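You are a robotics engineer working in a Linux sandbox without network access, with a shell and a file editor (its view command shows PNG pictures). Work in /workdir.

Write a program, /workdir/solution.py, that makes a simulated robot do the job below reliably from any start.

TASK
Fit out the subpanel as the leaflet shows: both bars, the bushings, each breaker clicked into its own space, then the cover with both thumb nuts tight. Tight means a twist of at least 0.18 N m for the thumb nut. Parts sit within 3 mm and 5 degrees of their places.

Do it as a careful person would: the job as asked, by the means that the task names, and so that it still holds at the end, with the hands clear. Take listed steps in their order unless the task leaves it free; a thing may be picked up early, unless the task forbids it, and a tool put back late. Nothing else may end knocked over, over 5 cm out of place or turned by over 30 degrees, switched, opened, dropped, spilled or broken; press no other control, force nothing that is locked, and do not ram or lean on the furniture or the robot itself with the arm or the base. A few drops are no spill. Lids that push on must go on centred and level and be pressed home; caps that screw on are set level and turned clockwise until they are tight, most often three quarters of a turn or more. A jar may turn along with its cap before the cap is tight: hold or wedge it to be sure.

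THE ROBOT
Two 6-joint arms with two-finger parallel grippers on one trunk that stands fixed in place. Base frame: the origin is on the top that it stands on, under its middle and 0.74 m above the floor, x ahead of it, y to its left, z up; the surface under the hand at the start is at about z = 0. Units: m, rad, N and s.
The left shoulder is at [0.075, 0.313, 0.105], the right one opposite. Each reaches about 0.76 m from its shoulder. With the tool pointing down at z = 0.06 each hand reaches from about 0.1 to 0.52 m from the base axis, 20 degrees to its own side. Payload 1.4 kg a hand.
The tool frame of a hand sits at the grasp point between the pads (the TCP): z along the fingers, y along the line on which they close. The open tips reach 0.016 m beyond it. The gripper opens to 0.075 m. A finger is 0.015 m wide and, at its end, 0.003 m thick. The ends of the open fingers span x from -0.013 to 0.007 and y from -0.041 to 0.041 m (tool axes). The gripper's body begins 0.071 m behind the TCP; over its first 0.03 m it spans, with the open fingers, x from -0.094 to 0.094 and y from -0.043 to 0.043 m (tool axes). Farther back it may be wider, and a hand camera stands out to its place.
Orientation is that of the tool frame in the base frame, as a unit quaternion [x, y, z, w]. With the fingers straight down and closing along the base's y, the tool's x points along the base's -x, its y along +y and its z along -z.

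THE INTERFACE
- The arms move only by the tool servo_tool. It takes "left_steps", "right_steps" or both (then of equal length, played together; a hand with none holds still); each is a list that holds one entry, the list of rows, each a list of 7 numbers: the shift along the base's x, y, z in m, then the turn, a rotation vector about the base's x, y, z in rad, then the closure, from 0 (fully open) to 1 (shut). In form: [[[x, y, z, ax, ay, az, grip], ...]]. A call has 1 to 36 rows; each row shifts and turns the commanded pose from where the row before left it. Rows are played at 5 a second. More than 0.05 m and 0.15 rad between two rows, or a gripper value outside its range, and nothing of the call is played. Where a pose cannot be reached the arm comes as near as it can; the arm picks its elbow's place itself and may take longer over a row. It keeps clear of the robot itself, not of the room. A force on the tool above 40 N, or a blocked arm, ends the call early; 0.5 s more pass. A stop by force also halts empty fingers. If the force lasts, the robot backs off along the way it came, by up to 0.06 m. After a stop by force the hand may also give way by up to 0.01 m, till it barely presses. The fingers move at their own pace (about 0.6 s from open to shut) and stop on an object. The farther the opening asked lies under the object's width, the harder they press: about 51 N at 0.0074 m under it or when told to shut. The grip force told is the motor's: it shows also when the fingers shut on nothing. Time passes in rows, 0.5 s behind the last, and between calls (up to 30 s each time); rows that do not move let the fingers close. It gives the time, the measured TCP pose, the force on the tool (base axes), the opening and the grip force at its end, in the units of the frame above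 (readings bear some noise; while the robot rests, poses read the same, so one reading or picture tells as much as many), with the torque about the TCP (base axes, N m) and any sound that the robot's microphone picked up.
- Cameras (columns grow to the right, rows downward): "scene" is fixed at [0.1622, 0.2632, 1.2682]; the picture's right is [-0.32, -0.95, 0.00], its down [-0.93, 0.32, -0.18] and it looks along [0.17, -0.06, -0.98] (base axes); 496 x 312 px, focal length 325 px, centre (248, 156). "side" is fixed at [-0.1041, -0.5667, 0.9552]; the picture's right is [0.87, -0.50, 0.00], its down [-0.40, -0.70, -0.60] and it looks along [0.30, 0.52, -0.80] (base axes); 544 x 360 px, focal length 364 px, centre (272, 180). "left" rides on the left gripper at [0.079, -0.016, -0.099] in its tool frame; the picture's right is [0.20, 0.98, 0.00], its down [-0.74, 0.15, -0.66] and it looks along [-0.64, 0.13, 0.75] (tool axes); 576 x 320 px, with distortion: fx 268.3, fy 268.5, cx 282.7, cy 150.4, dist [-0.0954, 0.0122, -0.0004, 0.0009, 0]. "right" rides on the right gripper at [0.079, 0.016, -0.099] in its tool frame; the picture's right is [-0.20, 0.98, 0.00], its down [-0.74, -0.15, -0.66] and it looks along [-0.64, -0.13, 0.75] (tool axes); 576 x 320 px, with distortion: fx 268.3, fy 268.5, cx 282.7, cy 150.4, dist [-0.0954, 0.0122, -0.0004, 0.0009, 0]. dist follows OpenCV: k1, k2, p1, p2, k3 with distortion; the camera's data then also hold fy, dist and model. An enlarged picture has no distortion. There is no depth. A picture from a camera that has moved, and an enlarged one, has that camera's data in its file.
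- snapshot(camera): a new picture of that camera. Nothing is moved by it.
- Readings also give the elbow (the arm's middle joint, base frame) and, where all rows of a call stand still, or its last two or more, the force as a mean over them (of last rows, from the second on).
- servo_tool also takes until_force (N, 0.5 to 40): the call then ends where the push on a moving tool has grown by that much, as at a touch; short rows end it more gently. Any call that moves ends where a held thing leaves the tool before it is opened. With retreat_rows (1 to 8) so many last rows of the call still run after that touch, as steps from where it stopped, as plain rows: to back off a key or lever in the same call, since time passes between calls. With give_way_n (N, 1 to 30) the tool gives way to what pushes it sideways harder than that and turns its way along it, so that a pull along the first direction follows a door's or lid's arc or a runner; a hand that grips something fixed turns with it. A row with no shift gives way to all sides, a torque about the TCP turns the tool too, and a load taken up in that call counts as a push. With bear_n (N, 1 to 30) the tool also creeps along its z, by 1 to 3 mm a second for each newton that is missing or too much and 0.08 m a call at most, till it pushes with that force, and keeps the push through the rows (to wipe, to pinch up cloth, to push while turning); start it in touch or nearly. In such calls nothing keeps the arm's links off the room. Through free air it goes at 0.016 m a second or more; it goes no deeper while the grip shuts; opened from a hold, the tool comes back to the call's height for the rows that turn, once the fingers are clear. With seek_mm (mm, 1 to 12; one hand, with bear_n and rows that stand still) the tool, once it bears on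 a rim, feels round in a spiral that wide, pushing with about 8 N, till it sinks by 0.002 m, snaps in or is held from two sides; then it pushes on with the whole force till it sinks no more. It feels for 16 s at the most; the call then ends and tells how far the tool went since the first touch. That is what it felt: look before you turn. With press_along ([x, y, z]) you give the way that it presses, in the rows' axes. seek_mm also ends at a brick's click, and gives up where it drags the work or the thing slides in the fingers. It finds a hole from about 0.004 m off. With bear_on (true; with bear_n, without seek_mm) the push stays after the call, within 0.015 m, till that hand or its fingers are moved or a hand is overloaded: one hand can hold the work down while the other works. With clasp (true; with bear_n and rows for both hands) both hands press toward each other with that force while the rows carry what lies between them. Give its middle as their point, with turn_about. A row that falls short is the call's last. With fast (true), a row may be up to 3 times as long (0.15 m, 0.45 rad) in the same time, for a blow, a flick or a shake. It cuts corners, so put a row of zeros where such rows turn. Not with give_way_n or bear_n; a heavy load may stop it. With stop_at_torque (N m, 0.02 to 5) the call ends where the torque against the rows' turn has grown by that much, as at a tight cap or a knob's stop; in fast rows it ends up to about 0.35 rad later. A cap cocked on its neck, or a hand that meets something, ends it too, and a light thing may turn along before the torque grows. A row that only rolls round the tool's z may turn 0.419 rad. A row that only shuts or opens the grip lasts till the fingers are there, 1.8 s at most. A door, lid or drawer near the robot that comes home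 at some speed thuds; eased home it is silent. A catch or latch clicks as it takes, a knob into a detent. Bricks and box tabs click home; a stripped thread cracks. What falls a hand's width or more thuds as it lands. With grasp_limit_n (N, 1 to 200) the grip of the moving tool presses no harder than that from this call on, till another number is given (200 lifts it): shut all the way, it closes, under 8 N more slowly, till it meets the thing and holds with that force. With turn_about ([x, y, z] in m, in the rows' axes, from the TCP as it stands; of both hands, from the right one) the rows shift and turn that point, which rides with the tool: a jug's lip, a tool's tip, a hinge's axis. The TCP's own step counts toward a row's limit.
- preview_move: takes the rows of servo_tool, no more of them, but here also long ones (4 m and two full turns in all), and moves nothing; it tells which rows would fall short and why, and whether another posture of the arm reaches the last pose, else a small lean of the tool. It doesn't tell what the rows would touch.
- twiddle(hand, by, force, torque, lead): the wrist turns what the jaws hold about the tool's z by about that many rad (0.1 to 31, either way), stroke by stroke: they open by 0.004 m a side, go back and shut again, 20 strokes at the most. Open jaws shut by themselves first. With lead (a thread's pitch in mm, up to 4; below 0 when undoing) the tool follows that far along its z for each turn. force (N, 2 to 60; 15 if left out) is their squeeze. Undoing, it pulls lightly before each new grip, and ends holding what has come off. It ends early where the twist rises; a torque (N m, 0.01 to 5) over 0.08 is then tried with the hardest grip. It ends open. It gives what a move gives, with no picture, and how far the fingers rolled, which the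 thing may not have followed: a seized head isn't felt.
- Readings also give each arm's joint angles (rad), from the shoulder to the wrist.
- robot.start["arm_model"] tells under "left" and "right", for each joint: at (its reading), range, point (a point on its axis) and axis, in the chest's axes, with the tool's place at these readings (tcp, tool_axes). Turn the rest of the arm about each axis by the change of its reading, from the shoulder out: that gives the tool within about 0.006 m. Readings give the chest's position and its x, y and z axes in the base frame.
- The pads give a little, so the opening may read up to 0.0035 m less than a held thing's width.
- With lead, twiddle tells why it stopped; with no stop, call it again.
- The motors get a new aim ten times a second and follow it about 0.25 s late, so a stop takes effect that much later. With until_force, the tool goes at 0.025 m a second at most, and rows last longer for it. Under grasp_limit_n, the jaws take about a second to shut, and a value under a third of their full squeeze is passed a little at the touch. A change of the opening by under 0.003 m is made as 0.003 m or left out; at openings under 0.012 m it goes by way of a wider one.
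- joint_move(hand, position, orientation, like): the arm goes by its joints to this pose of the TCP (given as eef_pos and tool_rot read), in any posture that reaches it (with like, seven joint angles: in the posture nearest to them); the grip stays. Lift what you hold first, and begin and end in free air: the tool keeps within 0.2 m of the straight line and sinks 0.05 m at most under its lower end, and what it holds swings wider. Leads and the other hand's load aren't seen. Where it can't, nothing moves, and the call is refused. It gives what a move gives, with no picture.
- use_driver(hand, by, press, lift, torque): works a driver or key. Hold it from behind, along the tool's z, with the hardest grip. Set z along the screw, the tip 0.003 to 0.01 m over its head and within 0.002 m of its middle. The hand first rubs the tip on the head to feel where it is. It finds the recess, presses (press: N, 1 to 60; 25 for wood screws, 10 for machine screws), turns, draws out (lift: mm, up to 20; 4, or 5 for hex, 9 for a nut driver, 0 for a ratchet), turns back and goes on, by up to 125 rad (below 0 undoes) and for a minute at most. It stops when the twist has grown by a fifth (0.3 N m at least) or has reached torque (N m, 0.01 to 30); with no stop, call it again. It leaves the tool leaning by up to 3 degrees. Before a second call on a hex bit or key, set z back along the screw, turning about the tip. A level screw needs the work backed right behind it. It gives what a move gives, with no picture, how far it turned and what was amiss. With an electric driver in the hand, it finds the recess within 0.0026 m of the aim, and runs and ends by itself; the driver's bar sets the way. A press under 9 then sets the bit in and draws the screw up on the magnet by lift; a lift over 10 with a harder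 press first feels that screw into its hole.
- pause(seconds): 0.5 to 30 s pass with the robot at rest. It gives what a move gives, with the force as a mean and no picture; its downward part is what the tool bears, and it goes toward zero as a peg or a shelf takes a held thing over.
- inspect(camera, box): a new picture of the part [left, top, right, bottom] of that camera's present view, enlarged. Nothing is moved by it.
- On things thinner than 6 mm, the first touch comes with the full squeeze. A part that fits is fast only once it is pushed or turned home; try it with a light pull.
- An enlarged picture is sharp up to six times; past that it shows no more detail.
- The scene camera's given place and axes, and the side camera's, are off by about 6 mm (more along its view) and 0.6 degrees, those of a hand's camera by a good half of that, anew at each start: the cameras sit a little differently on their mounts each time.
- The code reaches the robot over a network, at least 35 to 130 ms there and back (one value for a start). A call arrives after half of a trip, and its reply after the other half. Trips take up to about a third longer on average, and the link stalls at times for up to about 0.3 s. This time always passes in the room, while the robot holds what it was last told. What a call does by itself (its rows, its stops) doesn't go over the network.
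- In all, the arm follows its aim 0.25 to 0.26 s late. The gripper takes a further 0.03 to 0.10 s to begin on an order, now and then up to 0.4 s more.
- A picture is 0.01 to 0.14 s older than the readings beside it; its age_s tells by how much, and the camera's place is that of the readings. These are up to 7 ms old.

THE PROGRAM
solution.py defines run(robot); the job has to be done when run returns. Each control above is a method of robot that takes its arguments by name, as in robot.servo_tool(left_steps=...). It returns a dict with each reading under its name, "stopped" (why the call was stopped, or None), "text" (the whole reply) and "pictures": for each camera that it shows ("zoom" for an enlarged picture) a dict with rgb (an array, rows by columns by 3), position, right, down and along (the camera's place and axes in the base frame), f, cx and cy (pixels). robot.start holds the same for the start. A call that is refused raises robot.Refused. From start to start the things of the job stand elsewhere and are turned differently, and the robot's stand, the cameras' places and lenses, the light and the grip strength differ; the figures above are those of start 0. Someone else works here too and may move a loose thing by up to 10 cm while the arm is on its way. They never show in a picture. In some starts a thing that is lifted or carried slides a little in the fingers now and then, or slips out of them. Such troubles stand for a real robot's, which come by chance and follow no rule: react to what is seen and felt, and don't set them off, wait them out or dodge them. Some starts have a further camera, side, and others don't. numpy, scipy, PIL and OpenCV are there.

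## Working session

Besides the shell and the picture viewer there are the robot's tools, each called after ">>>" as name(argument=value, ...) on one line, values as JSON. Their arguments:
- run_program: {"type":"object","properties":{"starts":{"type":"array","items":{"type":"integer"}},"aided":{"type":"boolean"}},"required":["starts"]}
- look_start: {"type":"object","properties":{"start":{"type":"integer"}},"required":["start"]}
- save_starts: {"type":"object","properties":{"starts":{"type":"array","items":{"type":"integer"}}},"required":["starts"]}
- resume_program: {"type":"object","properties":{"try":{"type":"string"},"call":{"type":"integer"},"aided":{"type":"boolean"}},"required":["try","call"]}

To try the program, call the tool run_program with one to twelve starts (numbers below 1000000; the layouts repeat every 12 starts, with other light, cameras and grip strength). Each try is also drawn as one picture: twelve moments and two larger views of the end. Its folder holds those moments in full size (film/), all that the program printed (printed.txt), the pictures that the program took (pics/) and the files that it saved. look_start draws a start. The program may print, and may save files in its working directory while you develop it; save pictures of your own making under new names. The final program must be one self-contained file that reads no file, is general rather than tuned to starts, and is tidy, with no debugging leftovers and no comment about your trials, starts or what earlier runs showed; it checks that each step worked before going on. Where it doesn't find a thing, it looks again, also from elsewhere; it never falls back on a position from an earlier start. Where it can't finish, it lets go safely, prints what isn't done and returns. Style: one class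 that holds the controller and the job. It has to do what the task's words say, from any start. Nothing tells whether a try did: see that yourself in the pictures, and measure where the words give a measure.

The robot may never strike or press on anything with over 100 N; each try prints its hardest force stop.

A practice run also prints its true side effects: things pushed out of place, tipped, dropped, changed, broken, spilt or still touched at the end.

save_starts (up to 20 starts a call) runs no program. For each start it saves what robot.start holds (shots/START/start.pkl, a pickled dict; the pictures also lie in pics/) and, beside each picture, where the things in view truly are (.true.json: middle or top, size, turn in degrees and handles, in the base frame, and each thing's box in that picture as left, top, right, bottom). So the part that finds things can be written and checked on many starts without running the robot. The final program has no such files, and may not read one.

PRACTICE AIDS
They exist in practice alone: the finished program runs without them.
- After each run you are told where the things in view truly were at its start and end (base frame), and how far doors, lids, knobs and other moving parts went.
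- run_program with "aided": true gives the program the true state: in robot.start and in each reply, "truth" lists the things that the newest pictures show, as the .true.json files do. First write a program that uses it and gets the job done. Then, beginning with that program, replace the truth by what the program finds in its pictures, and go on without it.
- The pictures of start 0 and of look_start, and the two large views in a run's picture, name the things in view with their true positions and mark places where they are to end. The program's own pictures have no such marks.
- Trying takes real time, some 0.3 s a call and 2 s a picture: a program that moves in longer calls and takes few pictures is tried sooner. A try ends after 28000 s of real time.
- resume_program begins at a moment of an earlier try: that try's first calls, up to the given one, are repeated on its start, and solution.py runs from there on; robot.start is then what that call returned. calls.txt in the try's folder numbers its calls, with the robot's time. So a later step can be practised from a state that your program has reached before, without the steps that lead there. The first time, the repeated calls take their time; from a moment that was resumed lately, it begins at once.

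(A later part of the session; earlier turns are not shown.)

```bash
cd /workdir/src; sed -n 268,290p f_sense.py; sed -n 1,112p d_find.py; cat ../dev/rawlib.py
```

```text
        self.backdrop = np.where(self.silhouettes(v)[..., None], np.nan if self.backdrop is None else self.backdrop, v.grey)

    def novelties(self, v, k):
        """How clearly each pixel of a scene picture shows something new, and the patches that could be a thing of a kind."""
        change = v.grey - self.backdrop
        change = norm(change - np.nanmedian(change[::4, ::4], axis=(0, 1)), axis=2)
        novel = np.nan_to_num(np.clip(change / np.nanmedian(change[::4, ::4]) / 3 - 1, 0, 1), nan=0.6) * (v.odds[-1] > 0) * ~self.silhouettes(v)
        mask = cv2.morphologyEx((novel > 0.7).astype(np.uint8), cv2.MORPH_OPEN, np.ones((2, 2), np.uint8))
        count, labels = cv2.connectedComponents(cv2.dilate(mask, np.ones((9, 9), np.uint8)))
        areas = np.bincount(labels[mask > 0], minlength=count) / (k.shape.area.sum() / 4 * (v.f / v.T[2, 3]) ** 2)
        patches = [np.argwhere((labels == i) & (mask > 0))[:, ::-1] for i in np.argsort(np.abs(np.log(areas + 1e-6)))[:6] if areas[i] > 0.08]
        return novel, [p for p in patches if -0.15 < on_level(v, p.mean(0), 0.0)[0] < 0.85]

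    def map_slats(self, v):
        """Note where the cover's wooden stand lies, or may lie hidden under it."""
        for cover in [t for t in self.loose() if t.kind.name == "cover" and not t.lost and not self.slats.any()]:
            cells = np.stack(np.meshgrid(*map(np.arange, TABLE_CELLS), indexing="ij"), -1) * CELL + TABLE_CORNER
            points = np.dstack([cells, np.full(TABLE_CELLS, 0.008)])
            local = np.abs(apply(inv(cover.T), points))
            brown = lookup(v.odds, COLOURS.index("brown"), pixels(v, points)) > 0.3
            brown = cv2.morphologyEx(brown.astype(np.uint8), cv2.MORPH_OPEN, np.ones((2, 2), np.uint8))
            self.slats = (brown & (norm(local, axis=2) < 0.35) | (local[..., :2] < (0.097, 0.147)).all(-1)).astype(np.uint8)
            self.to_slats = cv2.distanceTransform(1 - self.slats, cv2.DIST_L2, 5) * CELL


# ---------------------------------------------------------------- finding things on the table

# Logarithms of brightness, red / green and blue / green against the wood: mean, then spread.
TONES = [("wood", (0.0, 0.0, 0.0), (0.05, 0.015, 0.033)), ("wood", (-0.15, 0.02, -0.04), (0.13, 0.022, 0.045)),
         ("dark", (-0.70, -0.02, 0.08), (0.20, 0.04, 0.07)), ("grey", (-0.06, -0.05, 0.10), (0.17, 0.025, 0.04)),
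         ("white", (0.17, -0.04, 0.08), (0.10, 0.03, 0.05)), ("red", (-0.70, 0.70, 0.0), (0.25, 0.20, 0.10)),
         ("orange", (-0.25, 0.32, -0.50), (0.20, 0.08, 0.16)), ("yellow", (0.0, 0.03, -0.72), (0.22, 0.06, 0.20)),
         ("blue", (-0.35, -0.32, 0.46), (0.22, 0.12, 0.14)), ("brass", (-0.32, 0.15, -0.50), (0.22, 0.05, 0.15)),
         ("brown", (-0.22, 0.11, -0.21), (0.20, 0.035, 0.06))]
ALIKE = [("grey", "white"), ("yellow", "brass")]


def bare_wood(v, tone):
    """The tone that the bare table has across a picture."""
    small = tone[2::4, 2::4]
    uv = np.stack(np.meshgrid(np.arange(small.shape[1]), np.arange(small.shape[0])), -1) * 4.0 + 2
    place = on_level(v, uv, 0.0)
    table = (v.blind[2::4, 2::4] == 0) & (np.abs(place[..., 0] - 0.3) < 0.36) & (np.abs(place[..., 1]) < 0.95)
    if table.sum() < 100:
        table[:] = True
    warmth = small[..., 1] - small[..., 2]
    light = table & (small[..., 0] > np.percentile(small[table][:, 0], 80) - 0.4)
    near = light & (warmth >= np.percentile(warmth[light], 50))
    wood = np.zeros_like(small) + np.median(small[near], 0)
    span = float(np.sqrt(table.sum()))
    for blur, width in ((span / 4, 2.0), (span / 7, 1.5), (span / 12, 1.2), (span / 20, 1.0)):
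        off = (small - wood) / width
        near = (v.blind[2::4, 2::4] == 0) & (np.abs(off) < [0.15, 0.04, 0.08]).all(-1) & (off[..., 2] - off[..., 1] < 0.06 / width)
        near = near.astype(np.float32) * np.where(table, 1, 0.3).astype(np.float32)
        wood += (cv2.GaussianBlur((small - wood) * near[..., None], (0, 0), blur)
                 / (cv2.GaussianBlur(near, (0, 0), blur)[..., None] + 0.05))
    return cv2.resize(wood, tone.shape[1::-1])


def read_colours(v):
    """For each colour and pixel, how strongly the pixel speaks for it (1) or against it (-1)."""
    logs = np.log(cv2.GaussianBlur(v.rgb.astype(np.float32), (0, 0), 0.8) + 4)
    tone = np.dstack([logs[..., 1], logs[..., 0] - logs[..., 1], logs[..., 2] - logs[..., 1]])
    tone -= bare_wood(v, tone)
    like = np.zeros((len(COLOURS),) + tone.shape[:2], np.float32)
    for colour, mean, width in TONES:
        far = sum(((tone[..., k] - mean[k]) / width[k]) ** 2 for k in range(3))
        like[COLOURS.index(colour)] += (1 + far / 8) ** -5.5 / np.prod(width) ** 0.5
    like /= like.sum(0) + 1e-9
    for pair in ALIKE:
        both = [COLOURS.index(c) for c in pair]
        like[both] = like[both].sum(0)
    like[COLOURS.index("any")] = 1 - like[0]
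    v.odds = (like - like[0]) * (v.blind == 0)
    v.odds[0] = -v.odds[COLOURS.index("any")]
    change = (cv2.Sobel(v.grey, cv2.CV_32F, 1, 0) ** 2 + cv2.Sobel(v.grey, cv2.CV_32F, 0, 1) ** 2).sum(2) / 64
    v.sharp = change / (change + 100)


def blot(v, bodies, grow=0):
    """Take convex bodies out of a picture."""
    mask = np.zeros_like(v.blind)
    for body in bodies:
        paint(mask, v, body)
    mask = cv2.dilate(mask, np.ones((2 * grow + 1,) * 2, np.uint8))
    v.blind |= mask
    for maps in [v.odds] * (v.odds is not None) + list(v.strokes.values()):
        maps[:, mask > 0] = 0


def solids_of(thing):
    return [apply(thing.T, solid) for solid in thing.kind.shape.solids]


def facing_spots(v, s, T, most=150):
    """Places, colours and shares of the points on a shape's near faces."""
    rays = apply(inv(T), v.T[:3, 3]) - s.spot
    area = s.area * (rays * s.facing).sum(1) / norm(rays, axis=1)
    i = np.flatnonzero(area > 0.05 * s.area)
    i = i[np.argsort((i * 0.618034) % 1)[:most]]
    return apply(T, s.spot[i]), s.tint[i], area[i] / area[i].sum()


def around(v, k, T):
    """Points on the table just outside a thing's outline."""
    outline = cv2.convexHull(pixels(v, apply(T, k.shape.corners)).astype(np.float32))[:, 0]
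    outline = np.vstack([outline, outline[:1]])
    length = np.r_[0, np.cumsum(norm(np.diff(outline, axis=0), axis=1))]
    at = np.linspace(0, length[-1], 40, endpoint=False)
    points = on_level(v, np.c_[np.interp(at, length, outline[:, 0]), np.interp(at, length, outline[:, 1])], 0.0)
    along = np.roll(points, -1, 0) - np.roll(points, 1, 0)
    out = np.cross(along, UP) / (norm(along, axis=1)[:, None] + 1e-9)
    return points + out * np.sign(((points - points.mean(0)) * out).sum()) * (3 * MM + 0.06 * k.size)


def colour_scores(v, k, T, shifts):
    points, tint, share = facing_spots(v, k.shape, T)
    return (lookup(v.odds, tint, pixels(v, points + shifts[:, None])) @ share
            + 0.4 * lookup(v.odds, 0, pixels(v, around(v, k, T) + shifts[:, None])).mean(1))


def judge(v, k, T, others=()):
    """How well a thing explains the picture, by colour and edges, and how much of it shows."""
    s, eye = k.shape, apply(inv(T), v.T[:3, 3])
    area = s.area * ((eye - s.spot) * s.facing).sum(1) / norm(eye - s.spot, axis=1)
    front = np.flatnonzero(area > 0)
    front = front[~hidden(s.hulls, eye, s.spot[front])]
    i = in_sight(v, s, T, s.spot, area > 0, others)
    found = NS(kind=k, T=T, shown=area[i].sum() / max(area[front].sum(), 1e-9), colour=0.0, cap=0.0, edges=0.0, score=0.0)
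    if len(i) >= 8:
        odds = lookup(v.odds, s.tint[i], pixels(v, apply(T, s.spot[i])))
        cap = s.tint[i] == COLOURS.index(k.cap or ("dark" if k.name in ("nut", "neutral bar") else k.key))
        found.colour = float(odds @ area[i] / area[i].sum())
        found.cap = float(odds[cap].mean()) if cap.any() else 0.0
        found.edges = fit(v, s, T, spread(*[0.2] * 6), (2,), others).match
import sys,glob; sys.path.insert(0,'/workdir'); sys.path.insert(0,'/workdir/dev')
exec(open('/workdir/dev/core.py').read()); exec(open('/workdir/dev/harness.py').read())
import mont
def raw(path):
    d=_U(open(path,'rb')).load(); v=view(dict(rgb=cv2.imdecode(d['jpg'],1),f=d['f'],cx=d['c'][0]+.5,cy=d['c'][1]+.5),d['T']); v.blind=cv2.imdecode(d['blind'],0); v.d=NS(**d); return v
def draw(v,items,scale=1,col=(0,255,0)):
    im=cv2.resize(v.rgb[...,::-1],None,fx=scale,fy=scale,interpolation=cv2.INTER_CUBIC)
    for s,T in items:
        for u in pixels(v,apply(T,s.edge[seen_edges(v,s,T)])): cv2.circle(im,tuple(np.round(((u+.5)*scale-.5)*8).astype(int)),5,col,-1,cv2.LINE_AA,3)
    return im
class _R:
    Refused=KeyError; truth=None; calls=0
def state(run,call=None):
    n,s=run.split('_'); ps=sorted(glob.glob(f'/workdir/runs/{int(n):03d}_start{s}/state_*.pkl'),key=lambda p:int(p.split('_')[-1][:-4]))
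    if call=='all': return [int(p.split('_')[-1][:-4]) for p in ps]
    F=Fitter.__new__(Fitter); F.__dict__.update(_U(open([p for p in ps if p.endswith(f'_{call}.pkl')][0],'rb')).load()); F.robot=_R(); return F
def pic(run,call):
    n,s=run.split('_'); return raw(f'/workdir/runs/{int(n):03d}_start{s}/raw/{call}.pkl')
def moves(run):
    n,s=run.split('_'); f=open(f'/workdir/runs/{int(n):03d}_start{s}/moves.pkl','rb'); calls=[int(l.split()[0]) for l in open(f'/workdir/runs/{int(n):03d}_start{s}/log.txt') if '   mv ' in l]
    return {c:NS(**dict(zip('name r0 P read force stop o'.split(),pickle.load(f)))) for c in calls}
def why(F,a,Q,gap,skip=None,lim=0.012):
    frames,b=links(a.base,Q),F.other(a); local,needs=hand_points(a.name,gap); points,bodies=apply(frames[6],local),capsules(frames); o={'leeway':F.leeway(a,Q,gap,F.parking(b))}
    if a.held and a.held is not skip:
        skin=apply(a.held.T,a.held.kind.skin); S=apply(frames[6],skin); points,needs=np.concatenate([points,S],1),np.r_[needs,0.02*norm(skin,axis=1)]
    o['table']=3*(points[...,2]-needs).min(1); o['slats']=(F.over_slats(points)-needs).min(1)
    for i,(s,T,e) in enumerate(F.obstacles(skip)):
        nm=next((k.name for k in KINDS.values() if k.shape is s),'foot')+str(i); o[nm]=clearance([(s,T,e)],points,needs,0.025)
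        if o[nm][0]<lim: d=clearance([(s,T,e)],points[0][:,None],np.zeros(1),0.03); j=d.argmin(); print('   ',nm,'nearest tool point',_f(apply(inv(frames[6][0]),points[0,j])/MM,0),'at %.1f'%(d[j]/MM),'in thing',_f(apply(inv(T),points[0,j])/MM,0))
    return {k:_f(v/MM) for k,v in o.items() if v.min()<lim}
```

```bash
cd /workdir/src; cat g_move.py
```

```text
    # ------------------------------------------------------------ room to move

    def other(self, a):
        return self.arms[a is self.arms[0]]

    def obstacles(self, skip=None):
        return ([(t.kind.shape, self.place_of(t), BYSTANDERS.get(t.kind.name, 0)) for t in self.things
                 if t is not skip and (t.parent is None or t.parent is self.box)]
                + [(FOOT, a.plate, 0) for a in self.arms])

    def over_slats(self, points):
        i, j = np.moveaxis(np.rint((points[..., :2] - TABLE_CORNER) / CELL).astype(int).clip(0, np.array(TABLE_CELLS) - 1), -1, 0)
        return np.hypot(self.to_slats[i, j], np.maximum(points[..., 2] - 0.012, 0))

    def leeway(self, a, postures, gap, beside=None):
        """For postures of an arm, how far it stays from where the robot's guard against itself would hold it back."""
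        b = self.other(a)
        read = [[arm.plate] + links(arm.plate, q - bend(arm.plate, q, self.x[arm.slot]))
                for arm, q in ((a, postures), (b, self.posture(b) if beside is None else beside))]
        return from_guard(a.name, gap, *read)

    def room(self, a, postures, gap, skip=None, beside=None, most=0.025):
        """For postures of an arm, the least room that is left round it, and the height of its lowest point.

        The thing named by skip is left out, whether it lies or is held; beside is the other arm's posture.
        """
        frames, b, leeway = self.skeleton(a, postures), self.other(a), self.leeway(a, postures, gap, beside)
        local, needs = hand_points(a.name, gap)
        points, bodies, own = apply(frames[6], local), capsules(frames), as_room(leeway)
        if a.held and a.held is not skip:
            skin = apply(a.held.T, a.held.kind.skin)
            own = np.minimum(own, (from_capsules(apply(frames[6], skin), bodies[:3] + POLE) - 0.02 * norm(skin, axis=1)).min(1))
            points, needs = np.concatenate([points, apply(frames[6], skin)], 1), np.r_[needs, 0.02 * norm(skin, axis=1)]
        lowest = (points[..., 2] - needs).min(1)
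        balls = [(p + t * (q - p), radius + 0.008) for p, q, radius in bodies[3:] for t in (0.33, 0.67, 1)]
        points = np.concatenate([points, np.stack([p for p, _ in balls], 1)], 1)
        needs = np.r_[needs, [radius for _, radius in balls]]
        theirs = self.skeleton(b, self.posture(b) if beside is None else beside)
        theirs = capsules(theirs)[2:] + [(theirs[5][:3, 3], theirs[6][:3, 3], 0.11)]
        around = np.minimum(from_capsules(points, theirs) - 0.005 - needs, 3 * (points[..., 2] - needs))
        if skip is None or skip.kind.name != "cover":
            around = np.minimum(around, self.over_slats(points) - needs)
        return np.min([own, around.min(1), clearance(self.obstacles(skip), points, needs, most)], 0), lowest

    def nearest(self, a, T):
        """The posture that brings the tool to a place, leaning from the pose as far as the joints need it."""
        offsets, q = self.x[a.slot][OFFSETS], inverse(a.base, T)[0]
        low, high = JOINT_LOW + offsets + [0.05, 0.05, 0.45, 0.05, 0.05, 0.05], upper_limits(q[2]) + offsets - 0.05
        if (q > low).all() and (q < high).all():
            return q
        return least_squares(lambda q: untwist(inv(T) @ forward(a.base, q)) * np.repeat([60, 1], 3),
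                             q.clip(low + 0.01, high - 0.01), bounds=(low, high), max_nfev=30).x

    def over(self, a, T, height, gap):
        """A posture some height over a tool pose, and farther from the arm's base if there is more room there."""
        out = (T[:3, 3] - a.plate[:3, 3]) * [1, 1, 0]
        Q = np.array([self.nearest(a, shifted(T, height * way_out(T) + step * MM * out / norm(out))) for step in (0, 10, 20, 35)])
        return Q[self.room(a, Q, gap, beside=self.parking(self.other(a)), most=3 * MM)[0].round(5).argmax()]

    def clear_way(self, a, corners, gap):
        """Postures along straight lines between some, if they keep clear of everything and, far from the ends, high."""
        way = np.vstack([corners[0]] + [np.linspace(p, q, int(np.abs(q - p).max() / 0.025) + 2)[1:] for p, q in zip(corners, corners[1:])])
        T = forward(a.base, way)
        gone = np.r_[0, np.cumsum(norm(np.diff(T[:, :3, 3], axis=0), axis=1) + 0.05 * norm(np.diff(way, axis=0), axis=1))]
        i = np.unique(np.r_[np.searchsorted(gone, np.arange(0, gone[-1], 0.012)), len(way) - 1])
        room, lowest = self.room(a, way[i], gap)
        from_ends = np.array([gone[i], gone[-1] - gone[i]])
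        need_room = np.minimum(room[[0, -1], None] - 0.002 - 0.3 * np.maximum(room[[0, -1], None], 0) + 0.12 * from_ends, 0.015).min(0)
        need_height = np.minimum(lowest[[0, -1], None] - 0.012 + 0.45 * from_ends, 0.078).min(0)
        return way if (room >= need_room).all() and (lowest >= need_height).all() else None

    def held_back(self, a, postures):
        """How many of some postures in a row are still ahead where the robot would hold the arm back, if it would.

        The last one may be missed by a little, and by more from afar, where the preview is less exact.
        """
        if self.leeway(a, postures, a.gap).min() < 0.02:
            text = self.robot.preview_move(**self.rows(a, [a.read] + [self.reading_for(a, q) for q in postures]))["text"]
            short = re.search(r"row (\d+): the arm would meet[^;]*; short by ([\d.]+) m", text)
            allowed = 0.003 + 0.02 * distance(self.tool(a), forward(a.base, postures[-1]))[0]
            if short and (int(short[1]) < len(postures) or float(short[2]) > allowed):
                return len(postures) + 1 - int(short[1])

    def route(self, a, goal, gap, onward=()):
        """A clear way to a posture, from which the arm can go onward: straight, lifted at the ends, or higher up."""
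        ends, rng = (self.posture(a), goal), self.rng
        if self.room(a, goal[None], gap)[0][0] < -2 * MM:
            raise RuntimeError(f"the {a.name} arm has no room where it is to go")
        first, last = ([q] + [self.nearest(a, shifted(forward(a.base, q), dz * UP)) for dz in (0.025, 0.05, 0.08)] for q in ends)
        trials = [first[:i] + last[:j][::-1] for i, j in ((1, 1), (2, 2), (3, 3), (4, 4), (1, 3), (3, 1), (2, 4), (4, 2))]
        for share, i, j in [(share, i, j) for share in (0.4, 1) for i, j in ((3, 3), (1, 1), (4, 4), (1, 4), (4, 1))]:
            raised = [q + share * (np.r_[q[0], RAISED, 0, q[5]] - q) for q in (first[i - 1], last[j - 1])]
            trials.append(first[:i] + raised + last[:j][::-1])
        for _ in range(60):
            i, j = rng.integers(1, 5, 2)
            middle = (ends[0] + ends[1]) / 2
            raised = [np.r_[q[0], RAISED, 0, q[5]] + rng.normal(size=6) * [0.3, 0.3, 0.3, 0.3, 0.3, 0.5]
                      for q in (ends if rng.random() < 0.6 else [middle])]
            trials.append(first[:i] + [q.clip(JOINT_LOW + 0.17, JOINT_HIGH - 0.17) for q in raised] + last[:j][::-1])
        for corners in trials:
            way = self.clear_way(a, corners, gap)
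            if way is not None:
                held_back = self.held_back(a, np.vstack([way[::1 + len(way) // 28], goal, *onward]))
                if held_back is None:
                    return way
                if held_back <= len(onward) + 1:
                    break
        raise RuntimeError(f"the {a.name} arm finds no clear way")

    # ------------------------------------------------------------ moving

    @staticmethod
    def rows(a, poses):
        grip = float(np.clip(1 - a.opening / OPEN, 0, 1))
        return {a.name + "_steps": [[[*map(float, B[:3, 3] - A[:3, 3]), *map(float, rotvec(B @ inv(A))), grip]
                                     for A, B in zip(poses, poses[1:])]]}

    def play(self, a, poses, origin=None, **options):
        """Lead the tool through poses, as its readings go. Tells why it was stopped, if it was.

        The rows start from the last reading, which makes up for how far the tool had trailed, or from an origin.
        """
        poses = [a.read if origin is None else origin, *poses]
        for first in range(0, len(poses) - 1, 36):
            self.read(self.robot.servo_tool(**self.rows(a, poses[first:first + 37]), **options))
            if self.reply["stopped"]:
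                break
        return self.reply["stopped"]

    def reading_for(self, a, q):
        """What the tool's pose reads when the joints truly stand at q."""
        learnt = self.x[a.slot]
        return forward(a.plate, q - bend(a.plate, q - bend(a.plate, q, learnt), learnt))

    def travel(self, a, goal, opening=None, alone=False, onward=()):
        """Go to a posture by a clear way, after the other arm has made room."""
        b = self.other(a)
        if not alone and np.abs(self.posture(b) - self.parking(b)).max() > 0.15:
            self.travel(b, self.parking(b), alone=True)
        if opening is not None and opening < a.opening - 0.003:
            if self.room(a, np.tile(self.posture(a), (16, 1)), np.linspace(opening, a.gap, 16))[0].min() < 2 * MM:
                self.travel(a, self.parking(a))
            self.set_fingers(a, opening)
        way = self.route(a, goal, a.gap if opening is None else opening, onward)
        a.opening = a.opening if opening is None or a.gap < opening else opening
        T = forward(a.base, way)
        effort = np.r_[0, np.cumsum(np.max([norm(np.diff(T[:, :3, 3], axis=0), axis=1) / 0.042, norm(rotvec(T[1:] @ inv(T[:-1])), axis=1) / 0.13,
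                                            np.abs(np.diff(way, axis=0)).max(1) / 0.16], 0) + 1e-9)]
        rows = int(effort[-1]) + 5
        pace = np.minimum(np.minimum(np.arange(rows), np.arange(rows)[::-1]) * 0.3 + 0.2, 1)
        at = np.cumsum(pace) / pace.sum() * effort[-1]
        poses = [self.reading_for(a, q) for q in np.array([np.interp(at, effort, column) for column in way.T]).T]
        stopped = self.play(a, poses)
        if stopped or distance(a.read, poses[-1])[0] > 0.025:
            a.astray = not stopped
            raise RuntimeError(f"the {a.name} arm was held up on its way: {stopped}")
        if opening is not None and opening != a.opening:
            self.set_fingers(a, opening)

    @staticmethod
    def parking(a, swing=1.9):
        return np.r_[np.sign(a.plate[1, 3]) * swing, RAISED, 0, 0]

    def reading_at(self, a, T):
        return self.reading_for(a, inverse(a.base, T @ inv(twist(self.x[a.slot][LOCAL])))[0])

    def glide(self, a, T, speed=0.06, **options):
        """Move the tool straight to a true pose nearby. Tells why it was stopped, if it was."""
        goal = self.reading_at(a, T)
        shift, angle = distance(a.read, goal)
        rows = int(max(shift / (0.2 * speed), angle / (60 * speed))) + 1
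        return self.play(a, [between(a.read, goal, (i + 1) / rows) for i in range(rows)], **options)

    def settle(self, a, T, within=0.6 * MM, tries=4, speed=0.06, **options):
        """Bring the tool to a true pose nearby, through free air, and make up for the joints' friction."""
        for left in range(tries, 0, -1):
            shift, angle = distance(self.tool(a), T)
            if shift < within and angle < 0.3 + 0.5 * within / MM:
                break
            stopped = self.glide(a, T, speed, **options)
            miss = max(np.divide(distance(self.tool(a), T), (0.009, 3)))
            if stopped or miss > (2.4 if left == tries else 1):
                a.astray = not stopped
                raise RuntimeError(f"the {a.name} hand was held up: {stopped}")

    def aim_anew(self, a):
        """Bring an arm's command, which has run away from the arm, back to close by where it is."""
        shifts = np.array([(0, 0, 0.02), (0, 0, 0), *(grid(20, 20) + 0.015 * UP)])
        Q = np.array([self.nearest(a, shifted(self.tool(a), shift)) for shift in shifts])
        for q in Q[np.argsort(-self.room(a, Q, a.gap, most=0.01)[0], kind="stable")]:
            T = self.reading_for(a, q)
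            with suppress(self.robot.Refused):
                self.read(self.robot.joint_move(hand=a.name, position=T[:3, 3].tolist(), like=list(self.reply[a.name + "_joint angles"]),
                                                orientation=Rotation.from_matrix(T[:3, :3]).as_quat().tolist()))
                a.astray = False
                return
        raise RuntimeError(f"the {a.name} arm is stuck")

    def set_fingers(self, a, opening, **options):
        a.opening = opening
        self.play(a, [a.read], **options)

    # ------------------------------------------------------------ planning how a thing gets to its place

    def strain(self, a, thing, places, grasps, exact=True, slack=0.0, banned=(), lift=LIFT):
        """The cost of holding a thing at places by grasps; only the exact one heeds what is in the way.

        Banned are pairs of an arm and a tool pose that have failed.
        """
        tools = np.array(places)[:, None] @ np.array([g.G for g in grasps]).reshape(-1, 4, 4)
        q, lifted, margin = self.reach(a, tools, lift)
        cost = np.where(margin > -0.02 * slack, 0.35 * np.exp(-np.maximum(margin, 0) / 0.15), np.inf)
        for T in [T for b, T in banned if b is a]:
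            cost[(norm(tools[..., :3, 3] - T[:3, 3], axis=-1) < 0.012) & (norm(tools[..., :3, :3] - T[:3, :3], axis=(2, 3)) < 0.22)] = np.inf
        which, parked = np.isfinite(cost), self.parking(self.other(a))
        if exact and which.any():
            openings = np.broadcast_to([g.opening for g in grasps], cost.shape)[which]
            q, lifted = q[which], lifted[which]
            room = np.concatenate([np.minimum(self.room(a, q[i], openings[i], thing, parked, 0.012)[0],
                                              as_room(self.leeway(a, lifted[i], openings[i], parked)))
                                   for i in np.array_split(np.arange(len(q)), 1 + len(q) // 1000)])
            cost[which] += np.where(room > -MM * slack, 1.5 * np.exp(-np.maximum(room, -0.01) / 0.003), np.inf)
        return cost

    def reach(self, a, tools, lift=LIFT):
        """Postures for tool poses and for a little higher up, and what the joints have to spare (rad)."""
        offsets = self.x[a.slot][OFFSETS]
        (q, margin), (lifted, above) = (inverse(a.base, T, offsets) for T in (tools, shifted(tools, lift * way_out(tools))))
        return q, lifted, np.minimum(margin - 0.055, above - 0.015)

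    @staticmethod
    def tipped(thing):
        """The grasp that holds a thing, then the same turned about the pads, to let the thing drop onto a face."""
        return [NS(G=inv(thing.T) @ mm(z=10) @ ry(tip) @ mm(z=-10), opening=thing.grasp.opening, axis=thing.grasp.axis,
                   odd=True, cost=(tip / 17) ** 2, fitting=np.inf if tip else thing.grasp.fitting)
                for tip in (0, 12, -12, 24, -24, 36, -36)]

    def first_grasps(self, thing, banned):
        """The grasps to plan with, and what it costs each arm to begin with each."""
        grasps, here = thing.kind.grasps, self.place_of(thing)
        if thing.parent is not None and thing.parent is not self.box:
            held = self.tipped(thing)
            return grasps + held, np.array([[np.inf] * len(grasps) + [0 if a is thing.parent else np.inf] * len(held) for a in self.arms])

        def costs(some):
            return np.array([self.strain(a, thing, [here], [NS(G=g.pick, opening=g.opening) for g in some], banned=banned)[0]
                             for a in self.arms])

        begin = costs(grasps)
        if (begin + [g.cost for g in grasps]).min() > 1.5:
            odd = odd_grasps(thing.kind, here, lambda tools: np.any([self.reach(a, tools)[2] > 0 for a in self.arms], 0))
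            cost = costs(odd)
            best = np.argsort(cost.min(0) + [g.cost for g in odd])[:8]
            grasps, begin = grasps + [odd[i] for i in best], np.c_[begin, cost[:, best]]
        return grasps, begin

    def free_spots(self, thing):
        """Spots on the table where a thing could be put down, with the cost of each. The cover may go on its stand."""
        cover, spots = thing.kind.name == "cover", grid(600, 20) + [0, self.box.T[1, 3], 0.01]
        radius = 0.09 if cover else norm((thing.kind.shape.corners - thing.kind.shape.centre)[:, :2], axis=1).max()
        spots = spots[(spots[:, 0] > 0.05) & (spots[:, 0] < 0.53)]
        obstacles = self.obstacles(thing) + [(SLAB, self.place_of(t) * [[1], [1], [0], [1]] + np.diag([0, 0, 1, 0]), 0)
                                             for t in self.loose() if t is not thing and t.kind.name == "cover"]
        room = np.min([clearance(obstacles, spots[:, None], np.zeros(1), radius + 0.07), self.over_slats(spots) + cover,
                       from_capsules(spots, POLE), *[norm(spots - a.plate[:3, 3], axis=1) - 0.09 for a in self.arms]], 0) - radius
        picked = []
        for i in np.argsort(norm(spots - self.box.T[:3, 3], axis=1) / 10 - room):
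            if room[i] > 0.015 and all(norm(spots[i] - spots[j]) > 0.045 for j in picked):
                picked.append(i)
        return spots[picked] * [1, 1, 0], 0.8 * np.exp(-room[picked] / 0.02)

    def room_round(self, thing, places):
        """How far, up to some millimetres, a thing would stay from all else at each of some places."""
        s, skin = thing.kind.shape, apply(np.array(places), thing.kind.skin)
        others = np.vstack([apply(self.place_of(t), t.kind.skin) for t in self.things if t is not thing and not t.lost])
        return np.min([clearance(self.obstacles(thing), skin, np.zeros(skin.shape[1]), 0.015), from_capsules(skin, POLE).min(1),
                       clearance([(s, np.eye(4), 0)], apply(inv(np.array(places)), others), np.zeros(len(others)), 0.015)], 0)

    def plan(self, thing, goals, banned=(), every_rest=False):
        """The next carry on the cheapest way to one of the goals: arm, grasp, where to, and whether that is the goal.

        Arms and grasps change at spots on the table. What is in the way is only worked out for the spots on that way.
        """
        k, here = thing.kind, self.place_of(thing)
        grasps, begin = self.first_grasps(thing, banned)
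        own = np.array([g.cost for g in grasps]) + 1
        at_goals = np.array([[self.fitting_strain(a, thing, goal, grasps, banned) for a in self.arms] for goal in goals])
        places, stay, at_places = [], np.zeros(0), np.zeros((0, *begin.shape))
        if np.isfinite(begin.min()) and (begin + own + at_goals.min(0)).min() > 2.4:
            spots, costs = self.free_spots(thing)
            costs += 0.6 * (norm(spots - here[:3, 3], axis=1) + norm(spots - self.box.T[:3, 3], axis=1))
            lying = max(k.rests, key=lambda rest: rest[2, :3] @ here[2, :3])
            for rest in [rest for rest in k.rests if rest is k.rests[0] or rest is lying or every_rest]:
                more = [shifted(rz(yaw) @ rest, spot) for spot in spots for yaw in range(0, 360, 15)]
                blocked = np.where(self.room_round(thing, more) < 0.012, np.inf, 0) if more and k.name == "cover" else 0
                above = [i for i, g in enumerate(grasps) if self.above_table(rest @ g.G, g.opening)]
                table = np.full((len(more), *begin.shape), np.inf)
                for n, a in enumerate(self.arms) if more else ():
                    table[:, n, above] = self.strain(a, thing, more, [grasps[i] for i in above], False) + 0.1
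                places, at_places, stay = places + more, np.concatenate([at_places, table]), np.r_[stay, np.repeat(costs, 24) + blocked]
        exact, regular = np.zeros(len(places), bool), np.where([g.odd for g in grasps], np.inf, own)
        while exact.sum() < 200:
            onward, from_place = at_goals.min(0), np.full(len(places), np.inf)
            for _ in range(3 if places else 0):
                from_place = stay + 0.025 * exact.sum() * ~exact + (at_places + regular + onward).min((1, 2))
                onward = np.minimum(onward, (at_places + from_place[:, None, None]).min(0))
            total, carries = begin + own + onward, []
            cost = total.min()
            if not np.isfinite(cost):
                break
            while len(carries) < 5 and (not carries or carries[-1][2] is not None):
                n, i = np.unravel_index(total.argmin(), total.shape)
                p = None if at_goals[:, n, i].min() <= onward[n, i] else (at_places[:, n, i] + from_place).argmin()
                carries.append((n, i, p))
                total = total if p is None else at_places[p] + regular + onward
            unsure = [p for _, _, p in carries if p is not None and not exact[p]]
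            if not unsure:
                n, i, p = carries[0]
                return NS(thing=thing, arm=self.arms[n], grasp=grasps[i], final=p is None, cost=cost,
                          place=goals[at_goals[:, n, i].argmin()] if p is None else places[p])
            for p in unsure:
                exact[p] = True
                for n, a in enumerate(self.arms):
                    chosen = np.flatnonzero(np.isfinite(at_places[p, n]))
                    at_places[p, n, chosen] = self.strain(a, thing, [places[p]], [grasps[i] for i in chosen], banned=banned)[0]
        return self.plan(thing, goals, banned, True) if places and not every_rest else None

    def best_touches(self, a, thing, place):
        """The easiest ways for an arm to touch a thing's top, and their costs, by a random search that narrows down."""
        draws = self.rng.uniform(-1, 1, (5000, 6))
        for slack in (8, 4, 2, 0, 0):
            every = touches(thing.kind, place, draws)
            costs = self.strain(a, thing, [place], every, slack=slack, banned=self.banned)[0] + [g.cost for g in every]
            best = np.argsort(costs)[:min(60, np.isfinite(costs).sum())]
            if not len(best):
                break
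            draws = np.repeat([every[i].draw for i in best], 25, 0)
            draws = (draws + self.rng.normal(size=draws.shape) * [4, 4, 1, 1, 0.4, 0] * (0.04 + 0.01 * slack)).clip(-1, 1)
        return [(every[i], costs[i]) for i in best[::2]]

    def plan_drag(self, thing):
        """The cheapest way to drag a thing to where it is easier to pick up: arm, touch and shift."""
        k, options = thing.kind, []
        shifts = np.array([length * rz(angle)[:3, 0] for length in (0.03, 0.06, 0.1) for angle in range(0, 360, 15)])
        ways = np.array([[shifted(thing.T, share * shift) for share in np.linspace(0, 1, 7)] for shift in shifts])
        room = np.minimum(self.room_round(thing, ways.reshape(-1, 4, 4)), 4 * MM).reshape(len(shifts), -1)
        ways = ways[(room > room[:, :1] - 1.5 * MM).all(1)]
        if not len(ways):
            return None
        picks = np.min([(self.strain(a, thing, ways[:, -1], k.grasps) + [g.cost for g in k.grasps]).min(1) for a in self.arms], 0)
        awkward = np.min([np.abs(norm(ways[:, -1, :3, 3] - a.plate[:3, 3], axis=1) - 0.32) for a in self.arms], 0)
        ends = np.minimum(picks, 4) + 10 * awkward + 3 * norm(ways[:, -1, :3, 3] - thing.T[:3, 3], axis=1)
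        ways, ends = ways[np.argsort(ends)[:12]], np.sort(ends)[:12]
        for a in self.arms:
            for touch, cost in self.best_touches(a, thing, thing.T):
                along = self.strain(a, thing, ways[:, 2::2].reshape(-1, 4, 4), [touch]).reshape(len(ways), -1).max(1) + ends
                options.append(NS(arm=a, touch=touch, cost=cost + along.min(), shift=(ways[along.argmin(), -1] - thing.T)[:3, 3]))
        return min((option for option in options if np.isfinite(option.cost)), key=lambda option: option.cost, default=None)

    @staticmethod
    def above_table(T, opening):
        points, needs = hand_points("left", opening)
        return (points @ T[2, :3] + T[2, 3] > needs).all()

    def fitting_strain(self, a, thing, goal, grasps, banned):
        """The cost of holding a thing in its place, or as near to it as the fingers can go."""
        cost = np.array([g.fitting for g in grasps])
        which = np.flatnonzero(np.isfinite(cost))
        short = np.array([self.held_short(thing.kind, grasps[i]) for i in which])
        raised = [NS(G=shifted(grasps[i].G, height * UP), opening=grasps[i].opening) for i, height in zip(which, short)]
        cost[which] += 40 * short + self.strain(a, thing, [goal], raised, slack=1.5 if thing is a.held else 0.5, banned=banned,
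                                                lift=(ENTRY[thing.kind.family] + 3) * MM - short[:, None])[0]
        return cost

    @staticmethod
    def held_short(k, grasp):
        """How far above its seat a thing has to be let go, so that the fingers stay off the box's rim."""
        if k.name != "bushing" or grasp.axis != 0:
            return 0.0
        tips = apply(grasp.G, finger_points(0.032, 2 * MM))
        return (RIM + 3 - NOTCH_SEAT) * MM - tips[np.abs(tips[:, 1]) < 0.008, 2].min()
```

```bash
cd /workdir/src; sed -n '/^def finger_points/,$p' e_body.py | grep -v '^$' | awk '/^def (grasp|touch|odd|way_out|usual|all_|side_|pick)/,0' | head -150; grep -n "^def " e_body.py c_view.py; sed -n '/^def fit/,/^def /p' c_view.py
```

```text
def way_out(T):
    """The shift, one unit high, by which open fingers come off a thing: upward along their pads."""
    up = UP - T[..., 2:3, 1] * T[..., :3, 1]
    return up / np.maximum(up[..., 2:], 0.5)
# ---------------------------------------------------------------- ways to hold things
OPEN, SPARE = 0.075, 10 * MM
def grasps_of(s, axis, width, aim, depth, limits, rolls, towards=2, cost=0.0, steepest=-1):
    """Grasps (tool poses in a thing's frame) that close along one of its axes, rolled about that axis.
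    Unrolled, the fingers come down the axis named by towards. Their tips lie some depth beyond the aim and
    within the limits (mm). Grasps rolled no more than steepest also serve to fit the thing into its place.
    """
    closing, found = np.eye(3)[axis], []
    tip, opened = np.array([(-7, 0, 16), (5, 0, 16)]) * MM, finger_points(width * MM + SPARE, 2 * MM)
    for roll in rolls:
        for y in (closing, -closing):
            z = rot(closing * rad(roll)) @ -np.eye(3)[towards]
            G = pose(np.zeros(3), np.c_[np.cross(y, z), y, z])
            G = shifted(G, np.array(aim) * MM - apply(G, np.array([-2.5, 0, 16 - depth]) * MM))
            low, high = np.array(limits[0]) * MM - apply(G, tip).min(0), np.array(limits[1]) * MM - apply(G, tip).max(0)
            G = shifted(G, np.where(low > high, (low + high) / 2, np.clip(0, low, high)))
            for lift in np.arange(0, 4, 0.5):
                if from_solids(s.solids, s.hulls, apply(mm(z=lift) @ G, opened), 0.01).min() > 3.2 * MM:
                    G = mm(z=lift) @ G
                    found.append(NS(G=G, pick=G, width=width * MM, opening=width * MM + SPARE, axis=axis, odd=False,
                                    cost=cost + 0.08 * lift, fitting=(roll / 50) ** 2 if abs(roll) <= steepest else np.inf))
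                    break
    return found
def ways_to_hold(k):
    s, upright, around = k.shape, range(-60, 61, 10), range(-180, 180, 20)
    half, both_ways = s.corners[:, 1].max() / MM, [*upright, 135, 180, 225]
    if k.family == "breaker":
        sides = [roll for roll in range(-180, 180, 15) if abs(abs(roll) - 90) <= 45]
        return (grasps_of(s, 0, 40, (0, 0, 55), 6, [(0, 3.5 - half, 49.5), (0, half - 3.5, 70)], range(-120, 121, 6), steepest=18)
                + grasps_of(s, 1, 2 * half, (0, 0, 36), 4, [(-34, 0, 3), (34, 0, 44)], range(-120, 121, 20), cost=0.1)
                + [g for x in (-29, 29) for g in grasps_of(s, 2, 46, (x, 0, 23), 6, [(-36, 3.5 - half, 23), (36, half - 3.5, 23)],
                                                          sides, towards=0, cost=0.5)])
    if k.family == "bar":
        return (grasps_of(s, 1, 14, (0, 0, 7.5), 5, [(-40, 0, 3), (40, 0, 12)], both_ways, steepest=30)
                + grasps_of(s, 2, 15, (0, 0, 7.5), 4, [(-40, -4, 7.5), (40, 4, 7.5)], range(-180, 180, 15), towards=1, cost=0.3))
    if k.family == "bushing":
        return (grasps_of(s, 1, 16, (0, 0, 13), 7, [(-13, 0, 4), (13, 0, 22)], sorted({*upright, *around}), steepest=40)
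                + grasps_of(s, 0, 32, (0, 0, 20), 4, [(0, -5, 14), (0, 5, 23)], range(-180, 180, 5), cost=0.3, steepest=50))
    if k.family == "nut":
        one = grasps_of(s, 1, 25.4, (0, 0, 8), 4, [(-9, 0, 4), (9, 0, 11)], [*both_ways, -90, 90], steepest=0)
        for g in one:
            g.G[:2, 3] *= np.isinf(g.fitting)
        return [NS(**{**vars(g), "G": rz(yaw) @ g.G, "pick": rz(yaw) @ g.G}) for yaw in range(0, 180, 30) for g in one]
    return grasps_of(s, 0, 8, (-14, 0, 13), 8, [(-14, -25, 5.5), (-14, 25, 20)], upright, steepest=30)
def grips_of(k):
    """The blocks of a thing that fingers can close on: axis, and least and greatest x, y and z (mm)."""
    half = k.shape.corners[:, 1].max() / MM
    return {"breaker": [(0, (-20, -half, 46), (20, half, 60)), (1, (-37, -half, 0), (37, half, 46)),
                        (2, (20, -half, 0), (37, half, 46)), (2, (-37, -half, 0), (-20, half, 46)),
                        (2, (-20, -half, 0), (2, half, 60))],
            "bar": [(axis, (-45, -7, 0), (45, 7, 15)) for axis in (1, 2)],
            "bushing": [(axis, (-16, -8, 0), (16, 8, 26)) for axis in range(3)],
            "nut": [(1, (-6, -12.7, 3), (6, 12.7, 15)), (2, (-9, -9, 0), (9, 9, 15))],
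            "cover": [(0, (-18, -30, 2), (-10, 30, 22))]}[k.family]
def leaning(rng, count, most):
    """Directions that point downward and lean by up to so many degrees."""
    lean, azimuth = rad(most) * np.sqrt(rng.random(count)), rng.uniform(0, 2 * np.pi, count)
    return np.c_[np.sin(lean) * np.cos(azimuth), np.sin(lean) * np.sin(azimuth), -np.cos(lean)]
def axes_of(y, z):
    """Poses at the origin, by their y and z axes."""
    T = np.tile(np.eye(4), (len(y), 1, 1))
    T[:, :3, :3] = np.stack([np.cross(y, z), y, z], -1)
    return T
def touches(k, place, draws):
    """Ways to set fingertips on the top of a thing, in the form of grasps, from rows of numbers between -1 and 1.
    A row tells where on the top, how the tool leans and is turned, and whether the shut tips or one open finger touch.
    """
    s, found = k.shape, []
    top = apply(place, s.spot[s.facing @ place[2, :3] > 0.5])
    top = top[top[:, 2] > top[:, 2].max() - 2 * MM]
    for mode, (opening, sides) in enumerate(((OPEN, (-1,)), (0.0, (-1, 1)), (OPEN, (1,)))):
        rows = draws[np.digitize(draws[:, 5], (-0.33, 0.33)) == mode]
        wanted = top.mean(0)[:2] + rows[:, :2] * np.ptp(top, axis=0)[:2] / 2
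        spots = 0.25 * top.mean(0) + 0.75 * top[norm(wanted[:, None] - top[:, :2], axis=2).argmin(1)]
        tools = turn(0, rows[:, 2]) @ turn(1, rows[:, 3]) @ DOWN @ turn(2, 3.5 * rows[:, 4])
        tips = apply(tools, np.vstack([finger(side, opening, 0, 1) for side in sides]))
        weights = np.exp(-(tips[..., 2:] - tips[..., 2:].min(1, keepdims=True)) / MM)
        tools[:, :3, 3] = spots - (weights * tips).sum(1) / weights.sum(1)
        points = apply(tools, np.vstack([finger(side, opening) for side in (-1, 1)]))
        points[points[..., 2] > top[0, 2] - 1.5 * MM] += UP
        free = clearance([(s, place, 0)], points, np.zeros(points.shape[1]), 0.01) > 6 * MM if len(rows) else []
        costs = 2 * (1 + tools[:, 2, 2]) + norm(spots - top.mean(0), axis=1) / 0.02 + 5 * opening
        found += [NS(G=G, opening=opening, cost=cost, draw=row) for G, cost, row in zip(inv(place) @ tools[free], costs[free], rows[free])]
    return found
def odd_grasps(k, place, reachable):
    """Grasps that pick a thing that lies awkwardly tilted or skewed to its faces; the fingers then square it up."""
    rng, found, count = np.random.default_rng(0), [], 12000
    pad = np.array([(x, 0, z) for z in np.arange(15, -12, -2) for x in np.arange(4, -7 - 0.75 * (16 - z), -2)]) * MM
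    for axis, low, high in grips_of(k):
        low, high, normal = np.array(low) * MM, np.array(high) * MM, place[:3, axis]
        if abs(normal[2]) > 0.5:
            continue
        width, thin = high[axis] - low[axis], high[axis] - low[axis] < 0.017
        z = leaning(rng, count, 60)
        spin = turn(2, rng.uniform(0, 2 * np.pi, count) * (k.family == "nut" and axis == 1))
        skew = rng.normal(0, rad(25 if thin else 8), count)
        y = (turn(2, skew) @ place @ spin)[:, :3, axis] * rng.choice([-1, 1], (count, 1))
        y = np.cross(z, np.cross(UP, y))
        y /= norm(y, axis=1)[:, None]
        G = inv(place @ spin) @ axes_of(y, z)
        aim = np.where(np.arange(3) == axis, (low + high) / 2, rng.uniform(low, high, (count, 3)))
        G[:, :3, 3] = aim - G[:, :3, :3] @ [-0.001, 0, 0.016]
        tilt, square = np.abs(np.arcsin(y[:, 2])), np.abs(G[:, axis, 1])
        opening = np.minimum(width / square + 0.02 * np.abs(np.tan(skew)) + 0.015 * np.tan(tilt) + SPARE - 2 * MM, OPEN)
        i = np.flatnonzero((tilt < rad(28)) & (square > 0.68) & (apply(place, aim)[:, 2] < 0.04 + 10 * (not lies_flat(k, place))))
        i = i[reachable(place @ spin[i] @ G[i])][:1200]
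        areas = []
        for side in (-1, 1):
            points = apply(G[i], pad) + side * G[i, None, :3, 1] * (width / 2 / square[i])[:, None, None]
            areas.append(4 * np.delete((points > low) & (points < high), axis, -1).all(-1).sum(1))
        i, area = i[np.min(areas, 0) > 50], np.min(areas, 0)[np.min(areas, 0) > 50]
        fingers = finger_points(1e-6, 3 * MM)
        fingers = fingers[fingers[:, 2] > -0.04]
        fingers = apply(spin[i] @ G[i], fingers + np.sign(fingers) * [0, 0.5, 0] * opening[i, None, None])
        free = (clearance([(k.shape, np.eye(4), 0)], fingers, np.zeros(fingers.shape[1]), 0.01) > 2.2 * MM) \
            & (apply(place, fingers)[..., 2].min(1) > 2 * MM)
        cost = 1 + (tilt[i] / rad(20)) ** 2 + (skew[i] / rad(35 if thin else 15)) ** 2 + 60 / area \
            + 10 * norm(aim[i] - k.shape.centre, axis=1)
        for j, c in zip(i[free], cost[free]):
            swing = np.cross(G[j, :3, 1], np.eye(3)[axis] * np.sign(G[j, axis, 1]))
            squared = about(aim[j], np.r_[0, 0, 0, swing / np.sinc(np.arcsin(norm(swing)) / np.pi)]) @ G[j]
            found.append(NS(G=spin[j] @ squared, pick=spin[j] @ G[j], width=width, opening=opening[j], axis=axis, odd=True,
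                            cost=c, fitting=np.inf))
    return found
for each in KINDS.values():
    each.grasps = ways_to_hold(each) if each.name not in ("box", "leaflet", "carton") else []
    skin = np.vstack([each.shape.edge, each.shape.spot])
    each.skin = np.vstack([each.shape.corners[::1 + len(each.shape.corners) // 50], skin[::1 + len(skin) // 110]])
e_body.py:5:def tube(a, b, radius):
e_body.py:18:def finger(side, gap, first=0, last=None):
e_body.py:24:def stalk(hand):
e_body.py:29:def hand_bodies(hand, gap):
e_body.py:35:def arm_bodies(frames, hand, gap):
e_body.py:44:def along_edges(solid, spacing):
e_body.py:52:def finger_points(gap, spacing):
e_body.py:59:def hand_outline(hand):
e_body.py:73:def hand_points(hand, gaps):
e_body.py:78:def capsules(frames):
e_body.py:87:def from_capsules(points, bodies):
e_body.py:97:def from_solids(solids, hulls, points, most):
e_body.py:108:def clearance(obstacles, points, needs, most):
e_body.py:132:def guarded_hand(hand):
e_body.py:139:def placed(bars, frames):
e_body.py:144:def from_guard(hand, gaps, frames, theirs):
e_body.py:157:def as_room(leeway):
e_body.py:162:def way_out(T):
e_body.py:173:def grasps_of(s, axis, width, aim, depth, limits, rolls, towards=2, cost=0.0, steepest=-1):
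e_body.py:197:def ways_to_hold(k):
e_body.py:220:def grips_of(k):
e_body.py:232:def leaning(rng, count, most):
e_body.py:238:def axes_of(y, z):
e_body.py:245:def touches(k, place, draws):
e_body.py:269:def odd_grasps(k, place, reachable):
c_view.py:5:def view(picture, place=None):
c_view.py:16:def pixels(v, points):
c_view.py:21:def on_level(v, uv, height):
c_view.py:27:def paint(image, v, points, value=1):
c_view.py:35:def hidden(hulls, eye, points):
c_view.py:48:def in_sight(v, s, T, points, facing, others=()):
c_view.py:60:def seen_edges(v, s, T, others=()):
c_view.py:66:def edge_normals(v, s, T, i):
c_view.py:73:def steps_across(v, uv, n, reach):
c_view.py:88:def about(centre, x):
c_view.py:94:def apart(s, T, old):
c_view.py:99:def lever(arm):
c_view.py:104:def pixel_rates(v, points, centre):
c_view.py:111:def fit(v, s, T, doubt, reaches=(8, 5, 3, 2), others=(), prior=None):
c_view.py:134:def strokes(v, blur):
c_view.py:147:def lookup(maps, layer, uv):
c_view.py:152:def edge_scores(v, s, T, shifts, others=(), blur=1.5):
c_view.py:163:def grid(reach, step, axes=((1, 0, 0), (0, 1, 0))):
def fit(v, s, T, doubt, reaches=(8, 5, 3, 2), others=(), prior=None):
    """Pull a shape's edges onto the picture's. doubt: the covariance of how far it may be from the prior."""
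    prior, weight = T if prior is None else prior, inv(doubt)
    for reach in reaches:
        i = seen_edges(v, s, T, others)
        if len(i) < 12:
            return NS(T=T, match=0.0, count=0, info=np.zeros((6, 6)))
        uv, n = edge_normals(v, s, T, i)
        offset, strength = steps_across(v, uv, n, reach)
        trust, rows = strength ** 2 / (strength ** 2 + 49), np.arange(len(i))
        for again in range(4):
            world, centre = apply(T, s.edge[i]), apply(T, s.centre)
            now = ((pixels(v, world) - uv) * n).sum(1)
            scale = max(reach / (1.5 + again), 0.7)
            j = (trust * np.sqrt(strength + 5) / (1 + ((offset - now[:, None]) / scale) ** 2)).argmax(1)
            miss = offset[rows, j] - now
            w = trust[rows, j] / (1 + (miss / scale) ** 2) ** 2 / 4
            J = (n[:, :, None] * pixel_rates(v, world, centre)).sum(1)
            info = J.T @ (J * w[:, None])
            T = about(centre, np.linalg.solve(info + weight, J.T @ (w * miss) - weight @ apart(s, T, prior))) @ T
    return NS(T=T, match=float((trust[rows, j] * (np.abs(miss) < 1.2)).mean()), count=len(i), info=info)


def strokes(v, blur):
```

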